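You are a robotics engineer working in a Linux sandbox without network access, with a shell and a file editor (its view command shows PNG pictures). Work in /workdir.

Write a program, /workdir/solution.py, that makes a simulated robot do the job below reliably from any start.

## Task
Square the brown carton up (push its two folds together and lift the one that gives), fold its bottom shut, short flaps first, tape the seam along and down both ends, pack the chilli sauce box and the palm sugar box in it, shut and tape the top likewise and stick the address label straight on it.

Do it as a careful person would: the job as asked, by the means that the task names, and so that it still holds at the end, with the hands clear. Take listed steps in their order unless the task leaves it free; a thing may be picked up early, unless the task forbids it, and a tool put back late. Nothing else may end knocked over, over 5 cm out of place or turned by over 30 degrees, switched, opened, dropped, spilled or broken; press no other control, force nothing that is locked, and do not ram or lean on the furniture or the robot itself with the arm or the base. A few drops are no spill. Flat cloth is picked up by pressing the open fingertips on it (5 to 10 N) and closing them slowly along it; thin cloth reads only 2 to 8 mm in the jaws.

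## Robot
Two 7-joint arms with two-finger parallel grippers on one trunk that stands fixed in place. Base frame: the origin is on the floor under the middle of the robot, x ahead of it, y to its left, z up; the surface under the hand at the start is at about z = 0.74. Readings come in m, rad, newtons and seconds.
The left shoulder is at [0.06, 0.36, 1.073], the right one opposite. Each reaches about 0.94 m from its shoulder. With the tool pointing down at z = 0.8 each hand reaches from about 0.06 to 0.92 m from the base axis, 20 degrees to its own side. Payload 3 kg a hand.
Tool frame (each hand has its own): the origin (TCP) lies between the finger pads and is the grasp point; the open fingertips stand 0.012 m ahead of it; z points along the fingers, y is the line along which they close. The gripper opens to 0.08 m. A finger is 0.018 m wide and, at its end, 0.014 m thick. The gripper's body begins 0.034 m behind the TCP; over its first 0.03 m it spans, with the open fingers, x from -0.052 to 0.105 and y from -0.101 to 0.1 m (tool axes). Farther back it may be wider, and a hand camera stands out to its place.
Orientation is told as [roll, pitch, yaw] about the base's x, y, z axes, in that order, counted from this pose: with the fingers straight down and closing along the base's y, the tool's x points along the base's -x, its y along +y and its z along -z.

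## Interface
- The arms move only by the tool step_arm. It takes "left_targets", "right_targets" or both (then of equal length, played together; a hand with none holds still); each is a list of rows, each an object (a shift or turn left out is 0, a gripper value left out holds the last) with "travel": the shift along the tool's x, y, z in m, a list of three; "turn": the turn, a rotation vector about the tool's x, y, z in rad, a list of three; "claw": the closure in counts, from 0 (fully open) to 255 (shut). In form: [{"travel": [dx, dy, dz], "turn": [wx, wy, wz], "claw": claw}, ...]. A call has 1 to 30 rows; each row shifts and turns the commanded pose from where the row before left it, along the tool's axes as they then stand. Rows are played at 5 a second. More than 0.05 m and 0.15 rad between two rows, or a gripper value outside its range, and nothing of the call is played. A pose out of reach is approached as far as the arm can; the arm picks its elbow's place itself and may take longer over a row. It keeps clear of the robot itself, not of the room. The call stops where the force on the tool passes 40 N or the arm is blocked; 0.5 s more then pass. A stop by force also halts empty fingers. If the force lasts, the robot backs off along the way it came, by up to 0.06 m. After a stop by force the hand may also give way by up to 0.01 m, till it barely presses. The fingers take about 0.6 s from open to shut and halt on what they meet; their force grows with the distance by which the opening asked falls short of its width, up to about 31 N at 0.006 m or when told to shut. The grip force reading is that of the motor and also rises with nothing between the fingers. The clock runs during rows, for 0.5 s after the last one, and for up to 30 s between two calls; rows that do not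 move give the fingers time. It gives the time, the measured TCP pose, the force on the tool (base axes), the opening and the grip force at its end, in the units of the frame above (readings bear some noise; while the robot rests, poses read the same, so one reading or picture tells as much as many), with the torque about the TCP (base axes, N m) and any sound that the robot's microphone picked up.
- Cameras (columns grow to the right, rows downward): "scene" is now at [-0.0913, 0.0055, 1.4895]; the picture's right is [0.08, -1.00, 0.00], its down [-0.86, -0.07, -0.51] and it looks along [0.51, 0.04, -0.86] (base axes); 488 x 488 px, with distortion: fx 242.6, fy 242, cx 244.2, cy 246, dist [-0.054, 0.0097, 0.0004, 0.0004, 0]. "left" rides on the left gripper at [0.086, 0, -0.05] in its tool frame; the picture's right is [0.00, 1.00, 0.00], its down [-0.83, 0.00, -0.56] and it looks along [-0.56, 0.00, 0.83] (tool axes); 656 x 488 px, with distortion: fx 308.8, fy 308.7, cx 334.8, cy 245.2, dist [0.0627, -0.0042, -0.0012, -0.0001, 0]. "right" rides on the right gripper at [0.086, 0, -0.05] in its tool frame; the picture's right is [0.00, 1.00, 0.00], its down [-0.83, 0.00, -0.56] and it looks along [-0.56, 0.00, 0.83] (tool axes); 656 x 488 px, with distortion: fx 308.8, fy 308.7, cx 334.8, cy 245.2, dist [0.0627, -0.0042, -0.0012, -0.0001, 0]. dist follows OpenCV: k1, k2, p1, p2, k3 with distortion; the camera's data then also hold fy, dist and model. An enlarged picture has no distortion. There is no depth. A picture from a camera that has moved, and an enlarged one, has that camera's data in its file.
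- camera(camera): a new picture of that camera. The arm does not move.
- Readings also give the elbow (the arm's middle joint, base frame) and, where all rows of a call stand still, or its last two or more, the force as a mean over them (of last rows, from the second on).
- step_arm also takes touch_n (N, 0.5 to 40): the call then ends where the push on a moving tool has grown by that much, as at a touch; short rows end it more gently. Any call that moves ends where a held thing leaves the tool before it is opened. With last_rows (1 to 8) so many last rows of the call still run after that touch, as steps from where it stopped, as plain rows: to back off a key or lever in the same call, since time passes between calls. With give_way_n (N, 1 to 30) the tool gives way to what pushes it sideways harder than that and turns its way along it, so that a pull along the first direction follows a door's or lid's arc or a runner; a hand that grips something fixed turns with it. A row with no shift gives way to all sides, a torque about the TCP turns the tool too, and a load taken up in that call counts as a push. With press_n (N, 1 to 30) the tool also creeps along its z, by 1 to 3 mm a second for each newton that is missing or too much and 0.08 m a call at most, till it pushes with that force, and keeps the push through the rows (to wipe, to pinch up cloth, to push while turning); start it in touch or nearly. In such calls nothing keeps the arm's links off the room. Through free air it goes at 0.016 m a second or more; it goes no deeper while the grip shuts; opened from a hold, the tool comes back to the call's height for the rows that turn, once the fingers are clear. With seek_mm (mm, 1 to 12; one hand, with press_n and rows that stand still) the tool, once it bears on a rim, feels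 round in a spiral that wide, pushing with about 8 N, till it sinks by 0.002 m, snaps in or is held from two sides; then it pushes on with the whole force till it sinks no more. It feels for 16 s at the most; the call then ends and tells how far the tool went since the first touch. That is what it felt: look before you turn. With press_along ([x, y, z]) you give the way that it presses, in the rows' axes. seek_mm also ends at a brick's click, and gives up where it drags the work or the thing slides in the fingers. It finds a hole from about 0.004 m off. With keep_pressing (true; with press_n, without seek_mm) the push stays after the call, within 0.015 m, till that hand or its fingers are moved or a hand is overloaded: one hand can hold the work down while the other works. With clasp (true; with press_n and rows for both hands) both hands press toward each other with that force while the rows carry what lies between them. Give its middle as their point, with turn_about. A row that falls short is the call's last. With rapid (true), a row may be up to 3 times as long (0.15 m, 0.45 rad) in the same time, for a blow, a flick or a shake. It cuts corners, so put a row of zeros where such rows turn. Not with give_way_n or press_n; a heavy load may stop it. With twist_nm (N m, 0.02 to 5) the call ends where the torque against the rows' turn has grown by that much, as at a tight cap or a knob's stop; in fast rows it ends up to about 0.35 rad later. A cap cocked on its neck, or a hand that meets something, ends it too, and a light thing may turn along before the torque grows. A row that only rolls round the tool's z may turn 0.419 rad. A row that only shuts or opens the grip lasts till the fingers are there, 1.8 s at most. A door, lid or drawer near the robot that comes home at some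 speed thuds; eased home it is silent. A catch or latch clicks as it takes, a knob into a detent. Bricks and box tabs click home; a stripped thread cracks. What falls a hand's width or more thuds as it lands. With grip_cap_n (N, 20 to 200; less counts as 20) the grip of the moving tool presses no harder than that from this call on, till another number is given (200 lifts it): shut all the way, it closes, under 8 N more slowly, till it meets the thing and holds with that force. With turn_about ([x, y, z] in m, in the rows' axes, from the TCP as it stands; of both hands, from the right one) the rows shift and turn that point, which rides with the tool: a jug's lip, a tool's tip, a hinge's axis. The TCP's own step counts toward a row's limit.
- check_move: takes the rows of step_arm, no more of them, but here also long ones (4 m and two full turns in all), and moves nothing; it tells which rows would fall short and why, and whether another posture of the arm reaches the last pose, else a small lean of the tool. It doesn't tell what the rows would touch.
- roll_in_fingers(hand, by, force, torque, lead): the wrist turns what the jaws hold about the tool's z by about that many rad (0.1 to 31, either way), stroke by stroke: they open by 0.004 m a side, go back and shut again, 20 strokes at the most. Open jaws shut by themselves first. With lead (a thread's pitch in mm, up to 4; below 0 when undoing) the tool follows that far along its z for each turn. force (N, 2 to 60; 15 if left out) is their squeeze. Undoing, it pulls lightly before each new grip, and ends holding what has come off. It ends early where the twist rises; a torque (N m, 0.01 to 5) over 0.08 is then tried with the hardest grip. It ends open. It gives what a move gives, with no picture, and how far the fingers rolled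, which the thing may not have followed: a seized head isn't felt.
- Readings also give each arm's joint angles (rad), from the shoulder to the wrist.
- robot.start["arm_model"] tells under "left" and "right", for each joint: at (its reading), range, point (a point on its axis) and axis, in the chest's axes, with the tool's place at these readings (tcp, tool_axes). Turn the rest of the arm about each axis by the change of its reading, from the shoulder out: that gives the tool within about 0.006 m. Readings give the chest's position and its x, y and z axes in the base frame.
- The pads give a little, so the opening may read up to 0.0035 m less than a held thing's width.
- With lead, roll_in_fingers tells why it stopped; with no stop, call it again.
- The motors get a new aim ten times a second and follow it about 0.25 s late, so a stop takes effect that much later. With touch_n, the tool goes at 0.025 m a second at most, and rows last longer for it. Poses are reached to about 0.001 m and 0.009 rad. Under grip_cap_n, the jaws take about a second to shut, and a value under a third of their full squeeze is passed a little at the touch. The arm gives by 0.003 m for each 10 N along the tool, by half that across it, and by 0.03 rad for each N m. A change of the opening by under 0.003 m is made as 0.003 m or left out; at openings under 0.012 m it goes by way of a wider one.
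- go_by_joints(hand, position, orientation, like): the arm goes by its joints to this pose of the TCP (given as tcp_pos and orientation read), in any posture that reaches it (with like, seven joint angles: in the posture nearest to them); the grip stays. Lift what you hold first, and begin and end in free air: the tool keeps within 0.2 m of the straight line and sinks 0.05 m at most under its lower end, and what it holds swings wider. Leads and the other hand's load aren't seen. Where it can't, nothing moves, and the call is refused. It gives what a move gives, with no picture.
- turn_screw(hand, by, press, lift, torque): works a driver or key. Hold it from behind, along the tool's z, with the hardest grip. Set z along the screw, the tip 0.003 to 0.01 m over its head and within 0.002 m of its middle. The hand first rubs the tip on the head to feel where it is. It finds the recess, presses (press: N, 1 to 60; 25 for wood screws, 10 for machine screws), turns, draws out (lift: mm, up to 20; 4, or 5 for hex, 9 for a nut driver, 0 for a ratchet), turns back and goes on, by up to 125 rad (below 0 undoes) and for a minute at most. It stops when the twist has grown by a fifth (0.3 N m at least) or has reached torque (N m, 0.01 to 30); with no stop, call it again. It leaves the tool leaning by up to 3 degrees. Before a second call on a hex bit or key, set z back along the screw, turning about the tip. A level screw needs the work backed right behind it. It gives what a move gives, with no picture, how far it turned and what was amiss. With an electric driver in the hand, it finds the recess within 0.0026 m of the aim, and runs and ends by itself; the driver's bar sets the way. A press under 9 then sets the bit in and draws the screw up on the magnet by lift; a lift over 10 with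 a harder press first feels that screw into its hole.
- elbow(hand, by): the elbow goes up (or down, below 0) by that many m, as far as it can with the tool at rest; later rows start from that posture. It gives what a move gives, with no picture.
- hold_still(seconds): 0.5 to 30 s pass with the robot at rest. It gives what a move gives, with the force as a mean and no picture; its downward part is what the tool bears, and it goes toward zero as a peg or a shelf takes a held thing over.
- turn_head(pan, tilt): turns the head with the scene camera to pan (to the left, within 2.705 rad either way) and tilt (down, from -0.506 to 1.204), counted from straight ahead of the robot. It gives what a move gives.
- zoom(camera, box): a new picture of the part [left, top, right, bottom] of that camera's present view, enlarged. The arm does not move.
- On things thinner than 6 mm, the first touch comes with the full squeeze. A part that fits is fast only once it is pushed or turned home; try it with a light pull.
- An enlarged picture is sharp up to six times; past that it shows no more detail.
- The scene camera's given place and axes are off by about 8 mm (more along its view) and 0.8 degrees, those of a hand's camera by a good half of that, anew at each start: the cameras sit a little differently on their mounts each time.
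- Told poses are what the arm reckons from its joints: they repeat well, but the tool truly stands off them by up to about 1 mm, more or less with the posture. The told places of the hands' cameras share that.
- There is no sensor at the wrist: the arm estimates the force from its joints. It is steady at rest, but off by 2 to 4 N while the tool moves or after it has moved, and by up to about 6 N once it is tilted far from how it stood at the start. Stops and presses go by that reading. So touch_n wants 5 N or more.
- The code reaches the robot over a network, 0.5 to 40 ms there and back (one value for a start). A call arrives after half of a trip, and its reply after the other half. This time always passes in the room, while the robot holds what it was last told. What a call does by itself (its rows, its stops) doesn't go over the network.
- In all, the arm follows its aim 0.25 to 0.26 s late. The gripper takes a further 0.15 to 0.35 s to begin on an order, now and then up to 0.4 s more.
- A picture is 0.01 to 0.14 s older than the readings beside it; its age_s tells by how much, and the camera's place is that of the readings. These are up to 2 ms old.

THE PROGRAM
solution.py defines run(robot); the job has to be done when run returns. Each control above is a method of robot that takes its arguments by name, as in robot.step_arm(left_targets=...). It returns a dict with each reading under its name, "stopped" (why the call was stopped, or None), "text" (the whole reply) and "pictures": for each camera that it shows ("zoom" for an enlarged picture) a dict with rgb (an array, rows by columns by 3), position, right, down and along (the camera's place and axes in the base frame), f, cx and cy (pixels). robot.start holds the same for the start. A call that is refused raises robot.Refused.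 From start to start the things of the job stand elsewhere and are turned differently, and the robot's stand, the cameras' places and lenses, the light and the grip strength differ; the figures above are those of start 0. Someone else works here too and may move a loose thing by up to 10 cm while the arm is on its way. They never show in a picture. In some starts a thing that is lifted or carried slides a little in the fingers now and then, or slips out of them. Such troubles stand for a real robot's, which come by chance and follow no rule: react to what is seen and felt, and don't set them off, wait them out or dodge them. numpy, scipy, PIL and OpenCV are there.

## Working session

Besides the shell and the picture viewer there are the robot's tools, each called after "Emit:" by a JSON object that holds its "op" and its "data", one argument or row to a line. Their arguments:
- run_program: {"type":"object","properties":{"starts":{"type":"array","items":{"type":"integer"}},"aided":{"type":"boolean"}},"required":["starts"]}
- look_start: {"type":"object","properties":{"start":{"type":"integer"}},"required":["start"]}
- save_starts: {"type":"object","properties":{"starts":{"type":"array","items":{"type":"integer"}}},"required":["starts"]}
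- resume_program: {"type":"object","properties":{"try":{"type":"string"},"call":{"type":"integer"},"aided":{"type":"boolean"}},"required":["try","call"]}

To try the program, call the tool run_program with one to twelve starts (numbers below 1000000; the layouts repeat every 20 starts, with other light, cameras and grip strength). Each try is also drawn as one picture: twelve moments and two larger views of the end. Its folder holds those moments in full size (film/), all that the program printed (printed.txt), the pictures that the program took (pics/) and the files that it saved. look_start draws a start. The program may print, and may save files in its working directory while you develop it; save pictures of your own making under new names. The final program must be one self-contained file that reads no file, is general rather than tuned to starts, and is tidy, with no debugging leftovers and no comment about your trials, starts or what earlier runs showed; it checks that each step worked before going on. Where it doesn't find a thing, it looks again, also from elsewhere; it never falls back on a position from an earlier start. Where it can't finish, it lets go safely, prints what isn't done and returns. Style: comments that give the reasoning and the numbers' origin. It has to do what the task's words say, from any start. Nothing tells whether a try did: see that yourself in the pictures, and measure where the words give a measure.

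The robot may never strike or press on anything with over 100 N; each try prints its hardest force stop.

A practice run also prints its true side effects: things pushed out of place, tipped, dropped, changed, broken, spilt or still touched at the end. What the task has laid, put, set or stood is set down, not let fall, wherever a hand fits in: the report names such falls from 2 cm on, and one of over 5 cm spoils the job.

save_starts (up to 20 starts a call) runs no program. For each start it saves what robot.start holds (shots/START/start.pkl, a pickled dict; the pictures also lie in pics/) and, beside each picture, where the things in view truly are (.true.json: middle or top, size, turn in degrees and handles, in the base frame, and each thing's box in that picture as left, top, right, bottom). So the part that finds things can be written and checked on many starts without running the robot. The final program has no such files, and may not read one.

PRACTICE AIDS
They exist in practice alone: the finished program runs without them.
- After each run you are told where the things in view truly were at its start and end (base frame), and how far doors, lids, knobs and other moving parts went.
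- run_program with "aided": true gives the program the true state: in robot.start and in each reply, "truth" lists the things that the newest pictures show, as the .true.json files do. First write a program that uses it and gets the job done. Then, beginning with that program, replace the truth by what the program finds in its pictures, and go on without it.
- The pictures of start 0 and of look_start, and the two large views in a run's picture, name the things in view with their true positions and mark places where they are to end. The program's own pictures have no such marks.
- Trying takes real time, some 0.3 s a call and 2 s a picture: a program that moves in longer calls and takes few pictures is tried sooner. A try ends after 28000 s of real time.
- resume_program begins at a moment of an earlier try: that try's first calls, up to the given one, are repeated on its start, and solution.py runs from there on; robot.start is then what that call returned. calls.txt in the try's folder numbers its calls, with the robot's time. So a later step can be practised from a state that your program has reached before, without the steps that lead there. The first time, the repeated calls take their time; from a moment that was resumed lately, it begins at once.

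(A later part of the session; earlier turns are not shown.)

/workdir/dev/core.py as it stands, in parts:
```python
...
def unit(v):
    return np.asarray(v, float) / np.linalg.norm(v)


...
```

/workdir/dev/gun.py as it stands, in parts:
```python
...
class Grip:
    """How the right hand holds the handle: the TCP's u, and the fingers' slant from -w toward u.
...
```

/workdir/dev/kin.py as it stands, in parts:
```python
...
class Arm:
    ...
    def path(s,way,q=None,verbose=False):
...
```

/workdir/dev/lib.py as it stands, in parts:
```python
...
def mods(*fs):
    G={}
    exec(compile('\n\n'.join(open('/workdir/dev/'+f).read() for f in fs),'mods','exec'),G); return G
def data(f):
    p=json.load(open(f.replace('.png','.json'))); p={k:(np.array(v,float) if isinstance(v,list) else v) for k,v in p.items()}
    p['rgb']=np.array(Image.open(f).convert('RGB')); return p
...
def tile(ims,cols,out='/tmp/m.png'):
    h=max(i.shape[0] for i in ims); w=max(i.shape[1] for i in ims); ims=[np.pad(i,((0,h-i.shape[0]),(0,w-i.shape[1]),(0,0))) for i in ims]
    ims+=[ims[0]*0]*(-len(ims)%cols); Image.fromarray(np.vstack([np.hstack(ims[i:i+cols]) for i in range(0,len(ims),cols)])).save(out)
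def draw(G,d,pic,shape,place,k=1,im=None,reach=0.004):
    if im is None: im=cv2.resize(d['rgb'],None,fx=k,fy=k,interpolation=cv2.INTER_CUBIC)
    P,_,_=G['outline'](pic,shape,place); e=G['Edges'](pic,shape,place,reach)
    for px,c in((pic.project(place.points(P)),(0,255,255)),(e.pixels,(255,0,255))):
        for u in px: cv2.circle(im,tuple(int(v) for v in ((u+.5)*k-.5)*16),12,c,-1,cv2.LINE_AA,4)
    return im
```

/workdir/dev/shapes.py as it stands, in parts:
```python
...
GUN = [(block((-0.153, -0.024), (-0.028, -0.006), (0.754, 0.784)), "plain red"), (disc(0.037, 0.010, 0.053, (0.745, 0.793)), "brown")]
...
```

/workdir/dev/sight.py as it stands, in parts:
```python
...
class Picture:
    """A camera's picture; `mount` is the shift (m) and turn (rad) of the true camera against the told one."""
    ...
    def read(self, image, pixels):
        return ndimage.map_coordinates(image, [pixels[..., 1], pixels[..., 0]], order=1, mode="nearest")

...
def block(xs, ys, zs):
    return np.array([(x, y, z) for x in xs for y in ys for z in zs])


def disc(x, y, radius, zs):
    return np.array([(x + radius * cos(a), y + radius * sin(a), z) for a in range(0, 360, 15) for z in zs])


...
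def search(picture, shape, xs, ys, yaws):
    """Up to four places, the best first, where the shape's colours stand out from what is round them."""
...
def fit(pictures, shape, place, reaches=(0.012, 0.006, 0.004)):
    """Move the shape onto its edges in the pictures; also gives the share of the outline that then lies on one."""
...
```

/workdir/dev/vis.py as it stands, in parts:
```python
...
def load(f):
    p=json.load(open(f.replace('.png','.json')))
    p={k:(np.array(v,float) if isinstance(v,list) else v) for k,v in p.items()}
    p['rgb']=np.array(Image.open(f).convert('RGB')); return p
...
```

View /tmp/m.png

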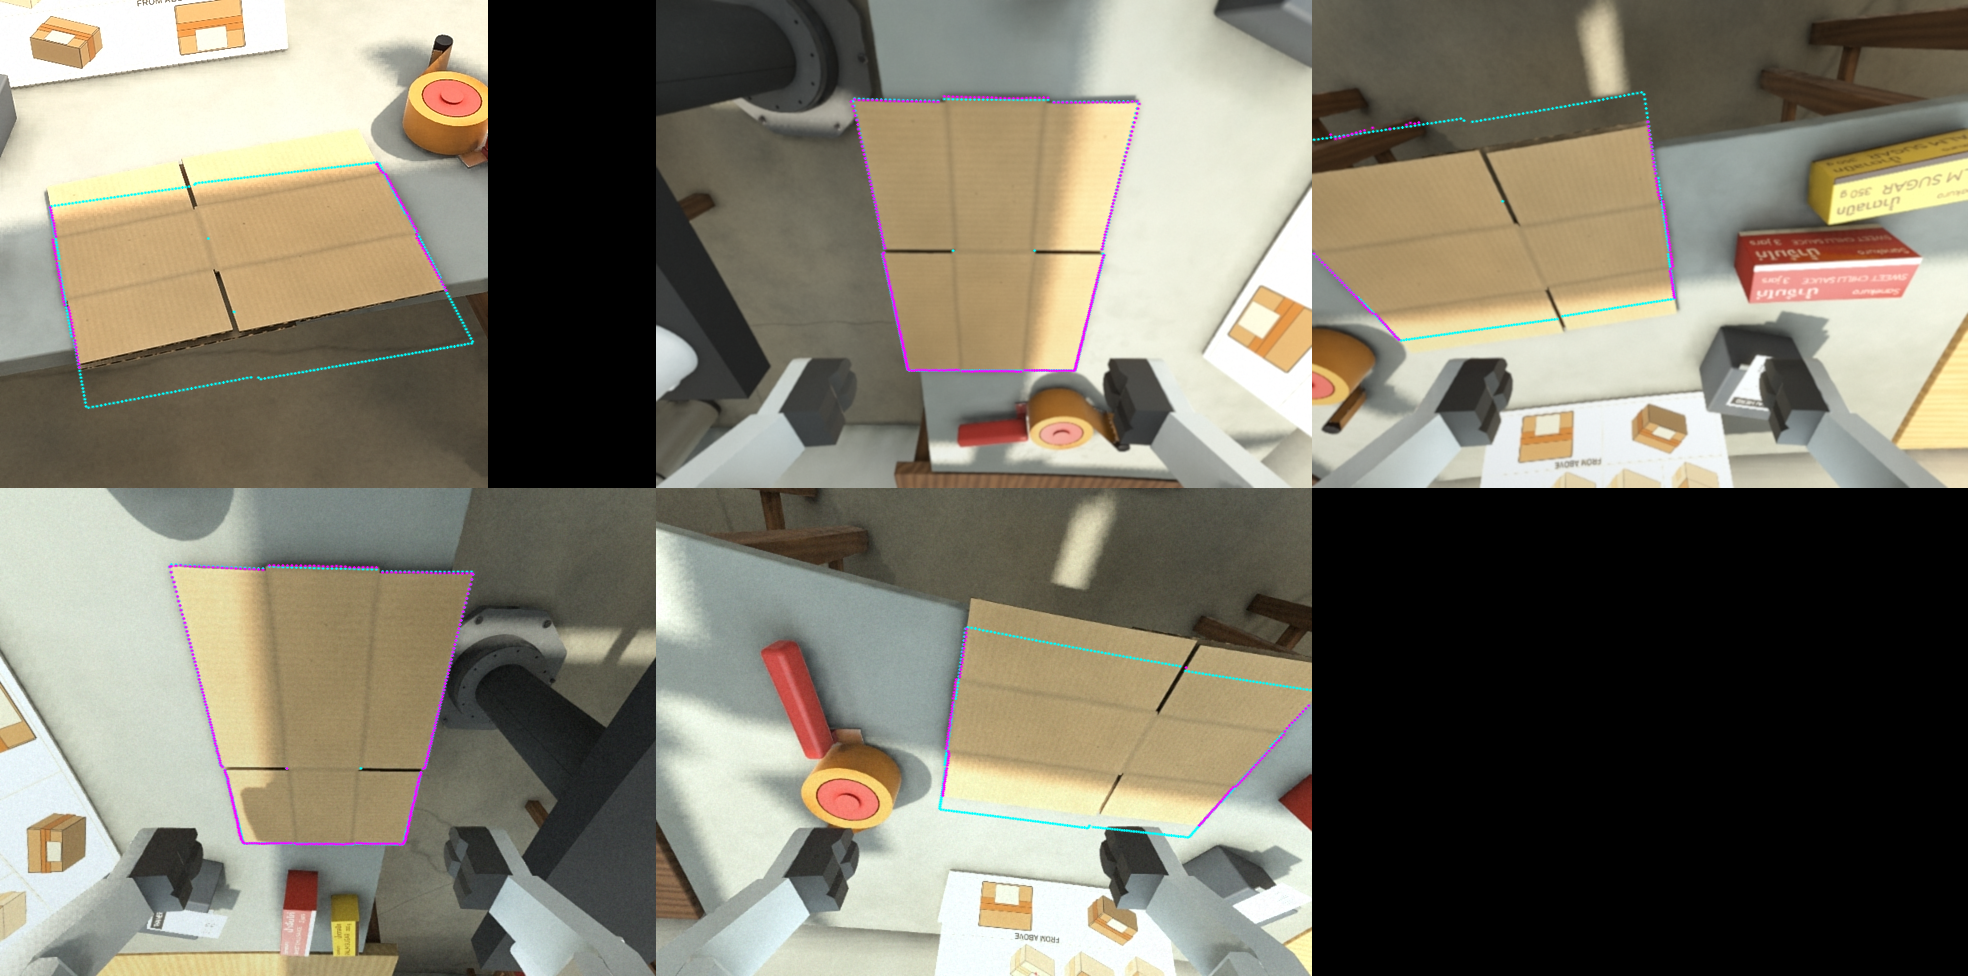

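View /tmp/tape.png

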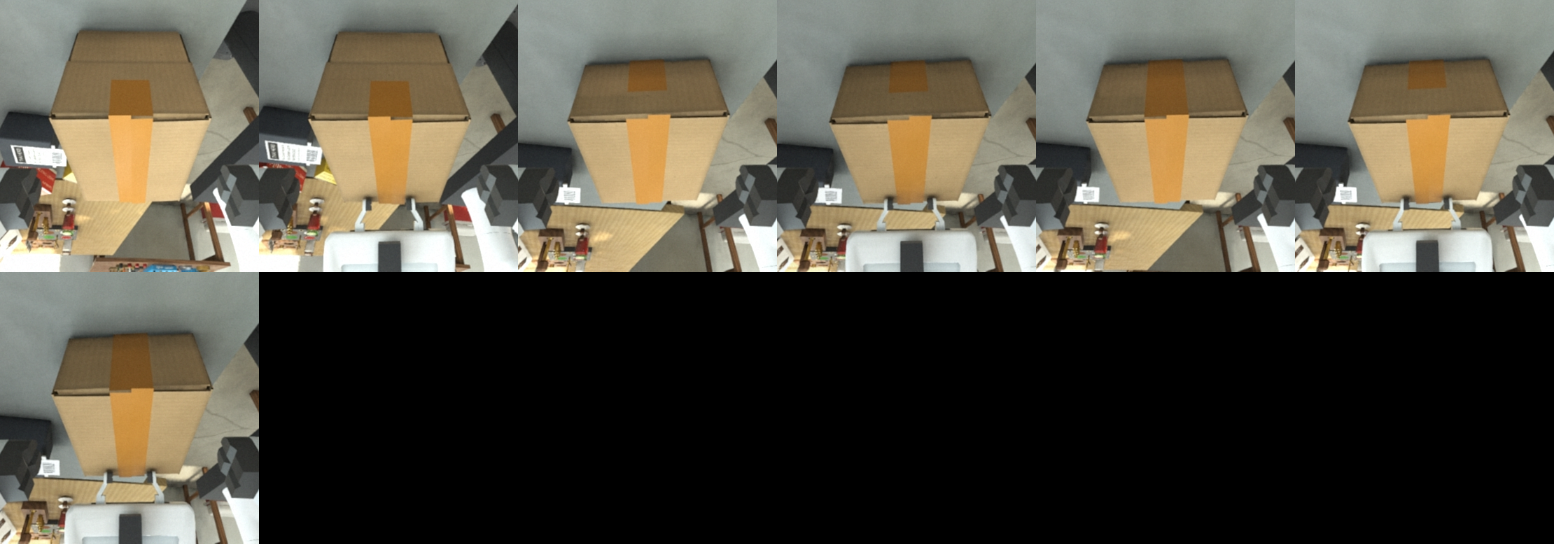

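```bash
cd /workdir; grep '#' runs/098_start302/trace.txt; grep -n 'lay_strip\|# grip\|locate' runs/098_start303/trace.txt | sed -e 's/q\[.*\]//' | awk -F: '$1>355 && $1<620' | cut -c1-150 | grep -v 'roll:.*XXX' | head -120
```

```text
# STEP 0 make room for the carton call 0
# find carton (0.5738, -0.1848, 2.3 deg) err -6.1 3.3 0.3 0.66
# find carton (0.5727, -0.1848, 1.9 deg) err -7.1 3.4 -0.1 0.77
# find carton (0.5736, -0.1849, 2.2 deg) err -6.3 3.2 0.2 0.72
372:313 zoom loc locate:692 scene
373:# locate upright with its flaps spread carton (0.5604, -0.0814, 13.6 deg) skew -1.5 0.99
395:334 zoom loc locate:692 scene
396:# locate shut carton (0.5686, -0.0838, 13.5 deg) err 2.1 -2.4 0.5 skew -1.5 0.80
408:# grip -0.0989 43.2
409:344 626 step lay_strip roll:1158 r[ 0.653 -0.453  0.89 ] F[-2.  2. -6.] w0.0221  
410:345 628 step lay_strip roll:1158 r[ 0.65  -0.445  0.89 ] F[-1.  0. -6.] w0.0221  
411:346 629 step lay_strip roll:1158 r[ 0.65  -0.443  0.891] F[-1. -1. -7.] w0.0221  
412:347 630 step lay_strip roll:1158 r[ 0.649 -0.442  0.891] F[-1.  0. -6.] w0.0221  
413:348 630 step lay_strip roll:1158 r[ 0.649 -0.44   0.89 ] F[-1.  2. -7.] w0.0221  
414:349 631 step lay_strip roll:1158 r[ 0.648 -0.439  0.891] F[-1.  1. -8.] w0.0221  
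415:350 632 step lay_strip roll:1158 r[ 0.648 -0.438  0.891] F[-1.  0. -7.] w0.0221  
416:351 633 step lay_strip roll:1158 r[ 0.648 -0.436  0.891] F[-1.  0. -7.] w0.0221  
417:352 634 step lay_strip roll:1158 r[ 0.647 -0.436  0.891] F[-1. -2. -8.] w0.0221  
418:353 634 step lay_strip roll:1158 r[ 0.647 -0.435  0.891] F[-1. -4. -7.] w0.0221   heard: rip
419:354 637 step lay_strip roll:1158 r[ 0.646 -0.434  0.93 ] F[-2. -1. -8.] w0.0221  
420:355 642 step lay_strip roll:1158 r[ 0.592 -0.203  1.106] F[-0.  0. -6.] w0.0218  
421:356 643 step lay_strip roll:1158 r[ 0.591 -0.205  1.1  ] F[-1. -1.  1.] w0.0218   heard: snap, rip
422:357 645 step lay_strip roll:1158 r[ 0.58  -0.155  1.099] F[-1. -1.  1.] w0.0218   heard: rip
423:358 647 step strip lay_strip:1184 l[0.471 0.324 0.968] F[1. 0. 0.] w0.0594  
424:359 651 step lay_strip roll:1158 r[0.539 0.012 1.099] F[-3. -2.  3.] w0.0218   heard: rip, rip, rip
425:360 655 step lay_strip roll:1158 r[ 0.626 -0.352  1.116] F[-1.  2. -5.] w0.0218   heard: snap
427:# grip -0.0980 42.6
435:368 zoom loc locate:692 scene
436:# locate shut carton (0.5688, -0.0840, 13.1 deg) skew -1.7 0.93
453:# grip -0.0973 50.3
454:384 707 step lay_strip roll:1158 r[ 0.649 -0.452  0.89 ] F[-2.  2. -6.] w0.0221  
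455:385 709 step lay_strip roll:1158 r[ 0.647 -0.443  0.89 ] F[-1. -0. -7.] w0.0221  
456:386 710 step lay_strip roll:1158 r[ 0.647 -0.442  0.89 ] F[-1. -1. -7.] w0.0221  
457:387 710 step lay_strip roll:1158 r[ 0.647 -0.441  0.89 ] F[-2. -0. -7.] w0.0221  
458:388 711 step lay_strip roll:1158 r[ 0.647 -0.439  0.89 ] F[-3.  1. -6.] w0.0221  
459:389 712 step lay_strip roll:1158 r[ 0.646 -0.438  0.89 ] F[-2. -0. -6.] w0.0221  
460:390 713 step lay_strip roll:1158 r[ 0.646 -0.438  0.89 ] F[-1. -2. -6.] w0.0221  
461:391 713 step lay_strip roll:1158 r[ 0.646 -0.437  0.891] F[ 1. -4. -6.] w0.0221  
462:392 714 step lay_strip roll:1158 r[ 0.646 -0.437  0.891] F[-0. -4. -6.] w0.0221  
463:393 715 step lay_strip roll:1158 r[ 0.646 -0.436  0.89 ] F[ 0. -4. -6.] w0.0221  
464:394 716 step lay_strip roll:1158 r[ 0.646 -0.435  0.891] F[ 1. -6. -6.] w0.0221  
465:395 716 step lay_strip roll:1158 r[ 0.646 -0.434  0.891] F[ 1. -7. -6.] w0.0224  
466:396 717 step lay_strip roll:1158 r[ 0.645 -0.433  0.891] F[ 0. -7. -6.] w0.0227  
467:397 718 step lay_strip roll:1158 r[ 0.645 -0.431  0.891] F[ 0. -8. -6.] w0.0230  
468:398 720 step lay_strip roll:1158 r[ 0.644 -0.428  0.93 ] F[-2. -3. -7.] w0.0238  
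469:399 725 step lay_strip roll:1158 r[ 0.594 -0.206  1.106] F[-1. -0. -8.] w0.0218  
470:400 727 step lay_strip roll:1158 r[ 0.593 -0.205  1.101] F[-1.  0.  6.] w0.0218  
471:401 728 step lay_strip roll:1158 r[ 0.581 -0.155  1.101] F[-2. -1.  5.] w0.0218  
472:402 729 step lay_strip roll:1158 r[ 0.581 -0.155  1.105] F[-1.  0. -7.] w0.0218  
473:403 734 step lay_strip roll:1158 r[ 0.593 -0.207  1.101] F[-2. -1.  9.] w0.0218  
474:404 736 step lay_strip roll:1158 r[ 0.581 -0.157  1.101] F[ 0. -3. 10.] w0.0221  
475:405 737 step lay_strip roll:1158 r[ 0.581 -0.156  1.105] F[-1. -2. -6.] w0.0221  
476:406 742 step lay_strip roll:1158 r[ 0.592 -0.207  1.1  ] F[-1. -1. 13.] w0.0221  
477:407 744 step lay_strip roll:1158 r[ 0.581 -0.158  1.1  ] F[-1. -2. 14.] w0.0221  
478:408 744 step lay_strip roll:1158 r[ 0.58  -0.157  1.105] F[-2. -0. -8.] w0.0221  
479:409 747 step lay_strip roll:1158 r[ 0.627 -0.353  1.116] F[-3.  2. -8.] w0.0221  
481:# grip -0.0999 42.5
489:417 zoom loc locate:692 scene
490:# locate shut carton (0.5684, -0.0839, 13.1 deg) err 1.9 -2.4 0.1 skew -1.5 0.82
507:# grip -0.0978 43.4
508:433 797 step lay_strip roll:1158 r[ 0.651 -0.452  0.89 ] F[-1.  2. -7.] w0.0221  
509:434 799 step lay_strip roll:1158 r[ 0.648 -0.444  0.89 ] F[-1.  2. -7.] w0.0221  
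510:435 800 step lay_strip roll:1158 r[ 0.647 -0.442  0.89 ] F[-2. -0. -8.] w0.0221  
511:436 800 step lay_strip roll:1158 r[ 0.647 -0.44   0.89 ] F[-2. -1. -8.] w0.0221  
512:437 801 step lay_strip roll:1158 r[ 0.646 -0.439  0.89 ] F[-2.  0. -6.] w0.0221  
513:438 802 step lay_strip roll:1158 r[ 0.647 -0.438  0.89 ] F[-1. -0. -7.] w0.0221  
514:439 803 step lay_strip roll:1158 r[ 0.646 -0.437  0.89 ] F[-2.  0. -8.] w0.0221  
515:440 804 step lay_strip roll:1158 r[ 0.646 -0.436  0.89 ] F[-1. -3. -8.] w0.0221  
516:441 804 step lay_strip roll:1158 r[ 0.646 -0.436  0.89 ] F[-1. -4. -7.] w0.0221   heard: rip
517:442 807 step lay_strip roll:1158 r[ 0.645 -0.434  0.93 ] F[-0. -2. -9.] w0.0224   heard: rip
518:443 812 step lay_strip roll:1158 r[ 0.592 -0.204  1.105] F[-3.  0. -7.] w0.0218  
519:444 813 step lay_strip roll:1158 r[ 0.592 -0.204  1.1  ] F[-2.  0.  2.] w0.0218   heard: rip
520:445 815 step lay_strip roll:1158 r[ 0.58  -0.154  1.1  ] F[-1. -1.  3.] w0.0218   heard: rip
521:446 817 step strip lay_strip:1184 l[0.473 0.324 0.968] F[ 0. -2. -0.] w0.0594  
522:447 821 step lay_strip roll:1158 r[0.54  0.012 1.1  ] F[-2. -1.  3.] w0.0221   heard: rip, rip, rip
523:448 825 step lay_strip roll:1158 r[ 0.625 -0.352  1.115] F[-3.  1. -9.] w0.0218   heard: snap
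525:# grip -0.0996 43.1
533:456 zoom loc locate:692 scene
534:# locate shut carton (0.5691, -0.0837, 12.9 deg) skew -1.7 0.91
541:463 zoom loc locate:692 scene
542:# locate held shut by the tape carton (0.5691, -0.0836, 12.9 deg) skew -1.7 0.90
564:485 zoom loc locate:692 scene
565:# locate turned round carton (0.5586, -0.0809, 12.2 deg) skew -1.6 0.91
578:# grip -0.0959 50.5
579:497 924 step lay_strip roll:1158 r[ 0.634 -0.447  0.889] F[-1.  3. -6.] w0.0221  
580:498 927 step lay_strip roll:1158 r[ 0.631 -0.439  0.889] F[-1.  0. -6.] w0.0221  
581:499 928 step lay_strip roll:1158 r[ 0.631 -0.438  0.89 ] F[-1. -1. -7.] w0.0221  
582:500 928 step lay_strip roll:1158 r[ 0.631 -0.437  0.89 ] F[-1. -1. -6.] w0.0221  
583:501 929 step lay_strip roll:1158 r[ 0.63  -0.436  0.89 ] F[-2. -1. -6.] w0.0221  
584:502 930 step lay_strip roll:1158 r[ 0.631 -0.435  0.889] F[-1. -2. -6.] w0.0221  
585:503 931 step lay_strip roll:1158 r[ 0.63  -0.434  0.89 ] F[-1. -4. -6.] w0.0221  
586:504 931 step lay_strip roll:1158 r[ 0.63  -0.434  0.89 ] F[-1. -4. -6.] w0.0221  
587:505 932 step lay_strip roll:1158 r[ 0.63  -0.433  0.89 ] F[ 0. -5. -6.] w0.0221  
588:506 933 step lay_strip roll:1158 r[ 0.63  -0.432  0.89 ] F[ 0. -7. -6.] w0.0221  
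589:507 934 step lay_strip roll:1158 r[ 0.63  -0.432  0.89 ] F[ 0. -7. -6.] w0.0224  
590:508 934 step lay_strip roll:1158 r[ 0.629 -0.43   0.89 ] F[ 0. -6. -6.] w0.0227  
591:509 935 step lay_strip roll:1158 r[ 0.629 -0.428  0.89 ] F[ 0. -8. -6.] w0.0230  
592:510 936 step lay_strip roll:1158 r[ 0.629 -0.428  0.89 ] F[  0. -10.  -4.] w0.0230  
593:511 938 step lay_strip roll:1158 r[ 0.628 -0.424  0.928] F[-0. -3. -7.] w0.0241  
594:512 943 step lay_strip roll:1158 r[ 0.58  -0.202  1.105] F[-2. -1. -7.] w0.0218  
595:513 944 step lay_strip roll:1158 r[ 0.579 -0.202  1.1  ] F[-1. -1.  5.] w0.0218  
596:514 946 step lay_strip roll:1158 r[ 0.568 -0.152  1.099] F[-1. -3.  5.] w0.0218  
597:515 947 step lay_strip roll:1158 r[ 0.568 -0.152  1.104] F[-2. -1. -6.] w0.0218  
598:516 952 step lay_strip roll:1158 r[ 0.579 -0.204  1.1  ] F[-1.  1.  5.] w0.0218  
599:517 954 step lay_strip roll:1158 r[ 0.568 -0.153  1.1  ] F[-2. -4.  9.] w0.0221  
600:518 955 step lay_strip roll:1158 r[ 0.568 -0.152  1.104] F[-2. -0. -7.] w0.0221  
601:519 960 step lay_strip roll:1158 r[ 0.579 -0.204  1.1  ] F[-1. -1. 15.] w0.0221  
602:520 962 step lay_strip roll:1158 r[ 0.568 -0.154  1.099] F[-0. -3. 13.] w0.0221  
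603:521 962 step lay_strip roll:1158 r[ 0.568 -0.153  1.104] F[-1.  0. -7.] w0.0221  
604:522 965 step lay_strip roll:1158 r[ 0.611 -0.351  1.114] F[-2.  2. -4.] w0.0221  
606:# grip -0.0990 41.6
614:530 zoom loc locate:692 scene
615:# locate shut carton (0.5585, -0.0807, 12.2 deg) err 2.2 -1.7 0.2 skew -1.6 0.80
```

```bash
cd /workdir/dev; grep -h '# grip' ../runs/098*/trace.txt | awk '{print $3,$4}' | sort -k2 -n | awk '{printf "%s/%s ",$1,$2}'; echo; cat > gripset.py <<'E'
from lib import *
import re
G=mods('core.py','sight.py','shapes.py','plan.py','eyes.py','carton.py','flaps.py','gun.py'); globals().update({k:v for k,v in G.items() if not k.startswith('__')})
np.set_printoptions(precision=3,suppress=True,linewidth=200)
def cases(run):
  for d in sorted(glob.glob('/workdir/runs/'+run+'*')):
    if not glob.glob(d+'/state1.pkl'): continue
    S=pickle.load(open(d+'/state1.pkl','rb')); pics=sorted(glob.glob(d+'/pics/*_right.png'))[1:]; k=0; last=None
    for l in open(d+'/trace.txt'):
        if re.match(r'\d+ camera.* right',l):
            f=pics[k]; k+=1; last=f if 'see_grip' in l else None
        if l.startswith('# grip') and last:
            D=data(last); P=Picture(D,S['mounts']['right'])
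            cam=np.column_stack([(0,1,0),unit((-0.83,0,-0.56)),unit((-0.56,0,0.83))]); R=P.axes@cam.T; R=Rotation.from_matrix(R).as_matrix()
            yield last,D,P,(P.position-R@(0.086,0,-0.05),R),tuple(map(float,l.split()[2:4]))
if __name__=='__main__':
  ims=[]
  for f,D,P,pose,was in cases(sys.argv[1]):
    if abs(was[1]-43)<float(sys.argv[2]): continue
    r=[fit([P],GUN,Grip(a,s,pose),(0.015,0.01,0.005,0.003)) for a in(-0.095,-0.12) for s in range(29,60,7)]
    print(f[-27:],was,*['%.3f/%.0f/%.2f'%(g.along,g.slant,s) for g,s in r])
    g=max(r,key=lambda x:x[1])[0]; ims.append(draw(G,D,P,GUN,g)); ims.append(draw(G,D,P,GUN,Grip(-0.098,43,pose)))
  tile([i[:300,100:560] for i in ims[:16]],4)
E
python3 gripset.py 098_start303 3
```

```text
-0.0934/41.5 -0.0990/41.6 -0.0938/41.7 -0.0938/41.8 -0.0938/41.8 -0.0940/41.9 -0.0948/41.9 -0.0940/42.0 -0.0941/42.0 -0.0940/42.1 -0.0947/42.1 -0.0953/42.1 -0.0956/42.1 -0.0948/42.2 -0.0950/42.2 -0.0942/42.3 -0.0953/42.3 -0.0939/42.4 -0.0945/42.4 -0.0958/42.4 -0.0963/42.4 -0.0958/42.5 -0.0964/42.5 -0.0999/42.5 -0.0949/42.6 -0.0952/42.6 -0.0953/42.6 -0.0956/42.6 -0.0968/42.6 -0.0980/42.6 -0.0987/42.6 -0.0938/42.7 -0.0944/42.7 -0.0968/42.8 -0.0950/42.9 -0.0946/43.0 -0.0951/43.0 -0.0947/43.1 -0.0977/43.1 -0.0981/43.1 -0.0996/43.1 -0.0950/43.2 -0.0986/43.2 -0.0989/43.2 -0.0945/43.3 -0.0954/43.3 -0.0954/43.3 -0.0956/43.3 -0.0972/43.3 -0.0946/43.4 -0.0957/43.4 -0.0967/43.4 -0.0971/43.4 -0.0978/43.4 -0.0951/43.5 -0.0979/43.5 -0.0953/43.6 -0.0969/43.6 -0.0982/43.6 -0.0965/43.7 -0.0965/43.7 -0.0955/43.8 -0.0969/43.8 -0.0968/43.9 -0.0952/44.0 -0.0974/44.3 -0.0960/44.4 -0.0989/46.0 -0.0972/46.4 -0.0967/47.5 -0.0996/48.7 -0.0973/50.3 -0.0959/50.5 -0.0968/51.1 -0.0966/51.9 
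start303/pics/201_right.png (-0.0966, 51.9) -0.097/52/0.75 -0.097/52/0.76 -0.097/52/0.77 -0.097/52/0.74 -0.097/52/0.76 -0.152/51/0.60 -0.152/50/0.60 -0.150/50/0.57 -0.097/52/0.75 -0.097/52/0.76
start303/pics/271_right.png (-0.0968, 51.1) -0.097/53/0.79 -0.097/53/0.81 -0.097/52/0.77 -0.097/53/0.77 -0.096/52/0.79 -0.152/49/0.61 -0.152/49/0.61 -0.152/50/0.62 -0.097/51/0.78 -0.097/53/0.76
start303/pics/431_right.png (-0.0973, 50.3) -0.099/43/0.78 -0.099/43/0.74 -0.098/50/0.71 -0.099/43/0.78 -0.093/58/0.62 -0.170/55/0.49 -0.172/55/0.49 -0.099/43/0.74 -0.099/43/0.77 -0.098/52/0.76
start303/pics/549_right.png (-0.0959, 50.5) -0.098/43/0.68 -0.098/43/0.68 -0.098/43/0.68 -0.098/43/0.68 -0.091/58/0.61 -0.160/52/0.46 -0.160/52/0.46 -0.098/43/0.68 -0.098/43/0.68 -0.096/51/0.75
```

View /tmp/m.png

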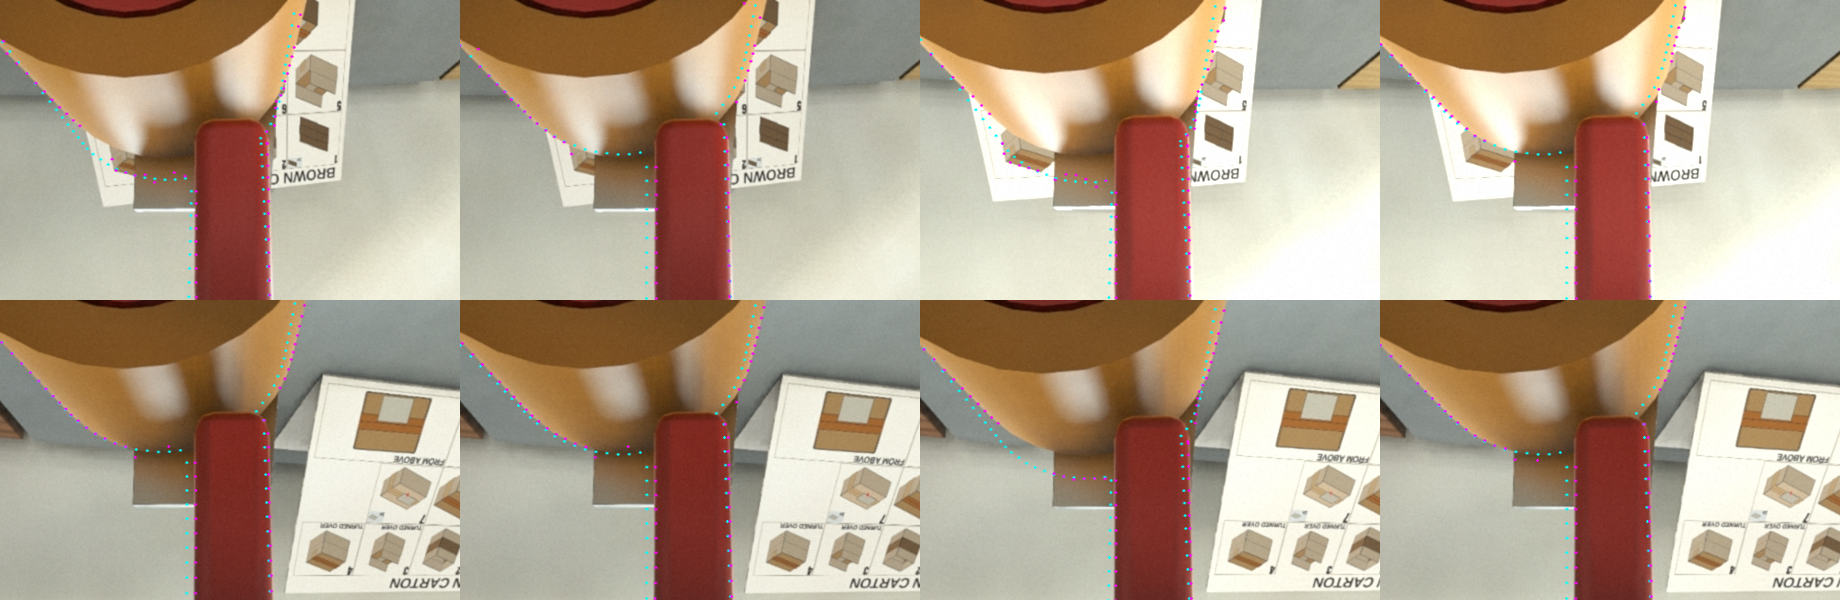

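```bash
cd /workdir/dev; for r in 09[0-9] 08[0-9]; do :; done; grep -H '# grip' ../runs/0[89]*/trace.txt | awk '($4>45||$4<41||$3<-0.102){print}' | sed -e 's#../runs/##' -e 's#/trace.txt##' | tr '\n' ';'; echo; python3 gripset.py 098_start3[01][0-24-9] 1.9
```

```text
088_start210:# grip -0.0971 47.3;090_start200:# grip -0.1614 4.5;090_start200:# grip -0.1236 36.0;090_start210:# grip -0.1004 49.4;090_start210:# grip -0.1052 42.6;095_start206:# grip -0.0969 45.3;095_start206:# grip -0.0938 49.1;098_start303:# grip -0.0966 51.9;098_start303:# grip -0.0968 51.1;098_start303:# grip -0.0973 50.3;098_start303:# grip -0.0959 50.5;098_start305:# grip -0.0972 46.4;098_start315:# grip -0.0996 48.7;098_start315:# grip -0.0989 46.0;098_start319:# grip -0.0967 47.5;
start305/pics/266_right.png (-0.0972, 46.4) -0.097/46/0.88 -0.097/47/0.88 -0.097/46/0.88 -0.097/47/0.88 -0.097/47/0.89 -0.154/55/0.60 -0.149/53/0.57 -0.098/20/0.55 -0.097/46/0.88 -0.097/46/0.88
start315/pics/285_right.png (-0.0996, 48.7) -0.100/20/0.59 -0.099/53/0.80 -0.099/52/0.80 -0.099/52/0.82 -0.099/53/0.79 -0.145/48/0.58 -0.144/48/0.59 -0.100/20/0.61 -0.099/53/0.79 -0.099/52/0.82
start315/pics/562_right.png (-0.0989, 46.0) -0.099/20/0.63 -0.098/46/0.85 -0.098/46/0.84 -0.098/46/0.84 -0.098/46/0.85 -0.145/49/0.56 -0.139/48/0.60 -0.099/21/0.62 -0.098/46/0.83 -0.098/46/0.84
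start319/pics/253_right.png (-0.0967, 47.5) -0.099/19/0.69 -0.097/51/0.83 -0.097/45/0.89 -0.097/45/0.91 -0.098/49/0.87 -0.099/19/0.72 -0.099/19/0.69 -0.099/19/0.70 -0.097/45/0.90 -0.097/45/0.90
```

View /tmp/m.png

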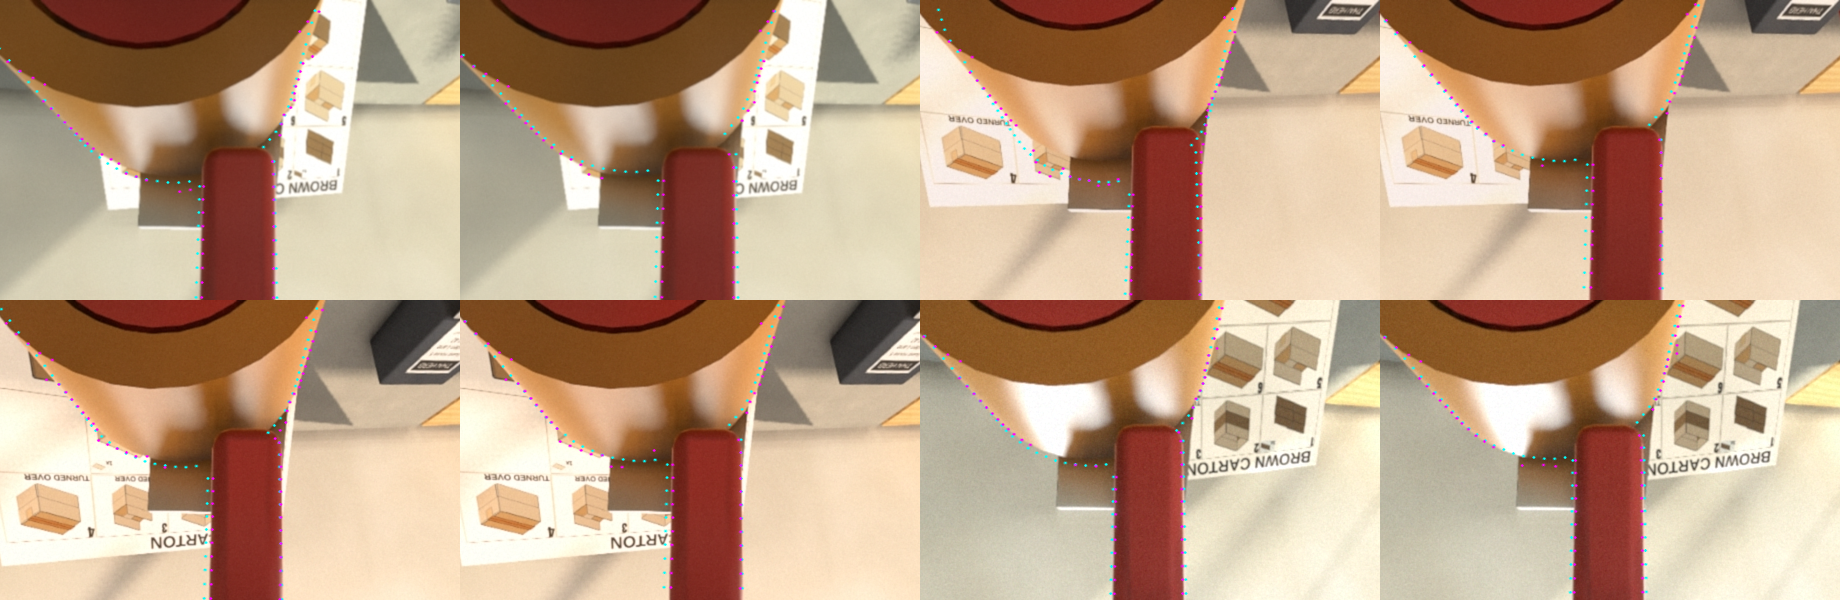

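```bash
cd /workdir/dev; cat > /tmp/g2.py <<'E'
import sys; sys.path.insert(0,'/workdir/dev')
from gripset import *
C=[c for r in('098','095','090') for c in cases(r)]
print(len(C))
for rad,top,end in((0.038,0.7935,-0.024),(0.037,0.7935,-0.024),(0.036,0.7935,-0.025),(0.036,0.7935,-0.023),(0.034,0.7935,-0.024)):
    H=[(block((-0.153,end),(-0.028,-0.006),(0.754,0.784)),"plain red"),(disc(0.037,0.01,rad,(top,)),"plain red")]
    R=np.array([(g.along,g.slant,s) for f,D,P,pose,was in C[::4] for g,s in[fit([P],H,Grip(-0.096,43,pose),(0.01,0.005,0.003))]])
    print(rad,end,np.median(R,0),np.percentile(R,10,axis=0),np.percentile(R,90,axis=0))
H=[(block((-0.153,-0.024),(-0.028,-0.006),(0.754,0.784)),"plain red"),(disc(0.037,0.01,0.037,(0.7935,)),"plain red")]
ims=[draw(G,D,P,H,Grip(-0.096,43,pose),reach=0.006)[:330,100:560] for f,D,P,pose,was in C[::10]]
ims+=[draw(G,D,P,H,Grip(-0.096,43,pose),reach=0.006)[:330,100:560] for f,D,P,pose,was in C if was[0]<-0.102]
tile(ims[-16:],4)
E
python3 /tmp/g2.py
```

```text
134
0.038 -0.024 [-0.098 42.803  0.966] [-0.1   41.52   0.751] [-0.096 47.351  0.996]
0.037 -0.024 [-0.098 43.926  0.967] [-0.099 42.665  0.779] [-0.097 47.319  1.   ]
0.036 -0.025 [-0.1   45.791  0.968] [-0.101 44.794  0.897] [-0.098 46.904  1.   ]
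0.036 -0.023 [-0.097 43.978  0.967] [-0.098 42.733  0.775] [-0.096 47.403  1.   ]
0.034 -0.024 [-0.099 46.856  0.963] [-0.101 45.797  0.9  ] [-0.098 47.625  1.   ]
```

View /tmp/m.png

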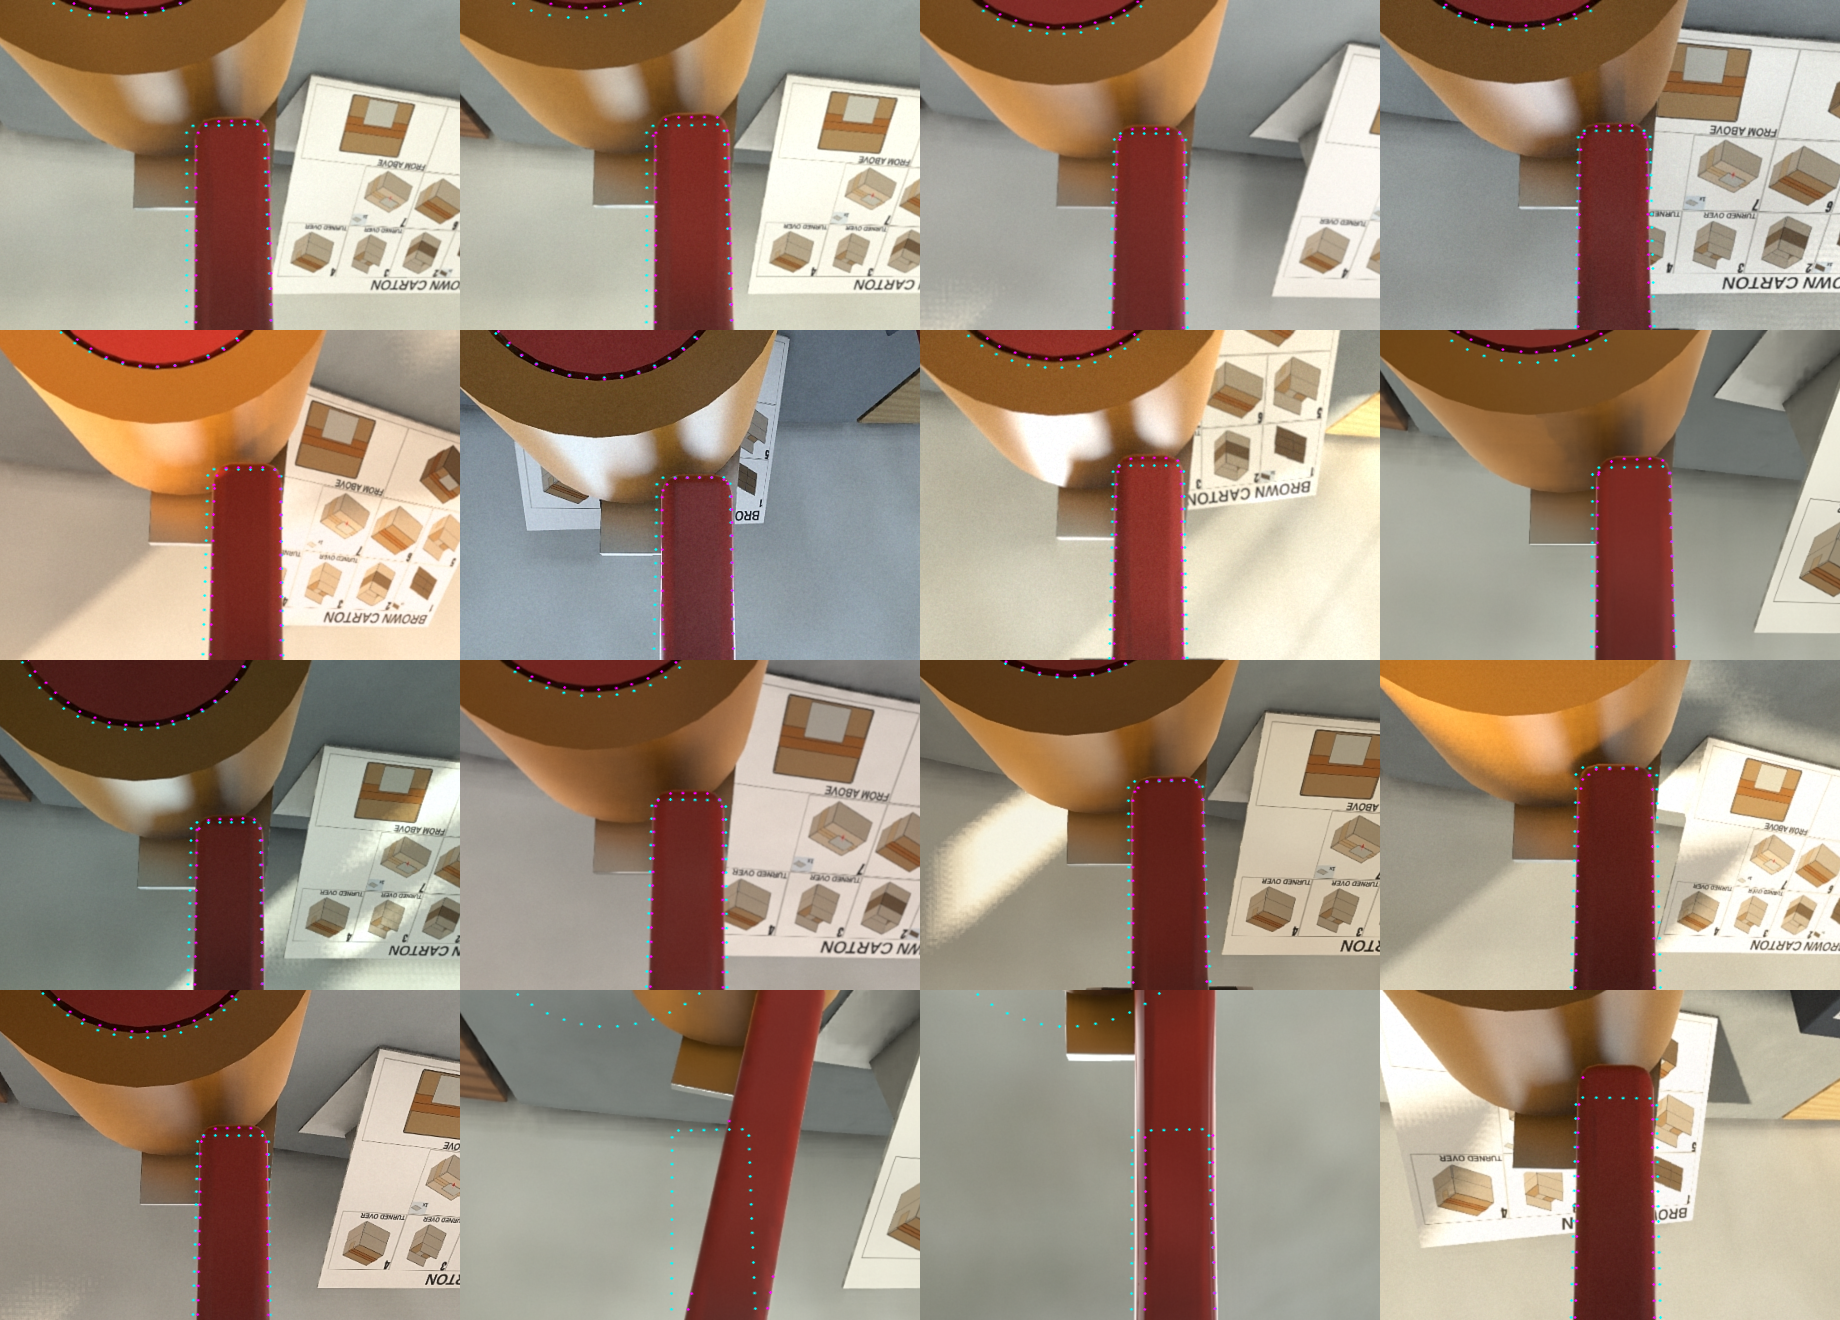

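```bash
cd /workdir/dev; cat > wallset.py <<'E'
import glob,re,sys
for d in sorted(f for r in sys.argv[1:] for f in glob.glob('/workdir/runs/'+r+'*/trace.txt')):
    L=open(d).read().splitlines(); out=[]
    for i,l in enumerate(L):
        if l.startswith('# grip') and i+1<len(L) and 'lay_strip' in L[i+1]:
            rows=[]
            for m in L[i+1:i+25]:
                r=re.search(r'r\[\s*(\S+)\s+(\S+)\s+(\S+)\s*\] F\[\s*(\S+)\s+(\S+)\s+(\S+)\]',m)
                if not r: break
                rows.append((float(r[3]),float(r[5]),'rip' in m,'snap' in m))
            k=next((j for j,r in enumerate(rows) if r[0]>rows[0][0]+0.02),None)
            if k is None or k+2>=len(rows): out.append('cut'); continue
            out.append('%s n%d F%d%s>%d%s%s'%('T' if rows[0][0]<0.93 else 'B',k,rows[k-1][1],'r'*rows[k-1][2],rows[k][1],'r'*rows[k][2],'SNAP'*(rows[k+1][3] or rows[k+2][3])))
    print(d[14:26],' | '.join(out))
E
python3 wallset.py 098 095 090
```

```text
090_start200 B n8 F-2r>-2r | B n14 F2r>2r
090_start204 
090_start206 
090_start210 B n8 F-4r>-3r | B n8 F-4r>-5r | T n9 F-6r>-6r | T n8 F-6r>-6r | T n8 F-6r>-2r
090_start217 B n9 F-8r>-7r | B n7 F-6r>-6r | T n5 F-6r>-4r | T n6 F-7r>-6r
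090_start219 
095_start200 B n8 F-3r>-4r | cut | B n7 F0r>-1r | T n9 F-4r>-4r | T n8 F-2r>-2r
095_start204 B n8 F-8r>-7r | B n9 F-10r>-8r | T n9 F-10r>-10r | T n8 F-9r>-8r
095_start206 B n8 F-4r>-2r | B n7 F-3r>-2r | T n8 F-4r>-3r | T n7 F-1r>-3r
095_start211 
095_start212 B n8 F-4r>-4r | B n7 F-4r>-4r | T n6 F-3r>-6r | T n7 F-4r>-3r
095_start214 
095_start218 
095_start219 B n8 F-4r>-2r | B n8 F-2r>0r
098_start301 B n7 F-5r>-5r | B n7 F-6r>-6r | T n7 F-7r>-7r | T n7 F-7r>-7r
098_start302 
098_start303 B n8 F-3r>-1r | B n11 F-3r>-2r | T n10 F-4r>-1rSNAP | T n14 F-8r>-3r | T n9 F-4r>-2r | T n14 F-10r>-3r | T n9 F-4r>-2r
098_start305 B n6 F-1r>-1r | B n6 F-3r>-1r | T n6 F-4r>-3r | T n7 F-3r>-4r
098_start307 B n7 F-1r>1r | B n7 F0r>1r
098_start308 B n6 F-5r>-4r | B n7 F-7r>-5r | T n6 F-5r>-7r | T n5 F-2r>-6r
098_start309 B n7 F-7r>-3r | B n7 F-5r>-4r | T n7 F-7r>-4r | T n7 F-5r>-5r
098_start310 
098_start313 
098_start315 cut | B n7 F-3r>-2r | B n7 F-4r>-3r | T n8 F-5r>-3r | T n7 F-1r>0r
098_start316 B n6 F-3r>-2r | B n6 F-1r>-2r | T n7 F-2r>-3r | T n7 F-4r>-4r
098_start319 B n8 F-5r>-4r | B n8 F-6r>-4r | T n9 F-4r>-4r | T n9 F-4r>-3r
```

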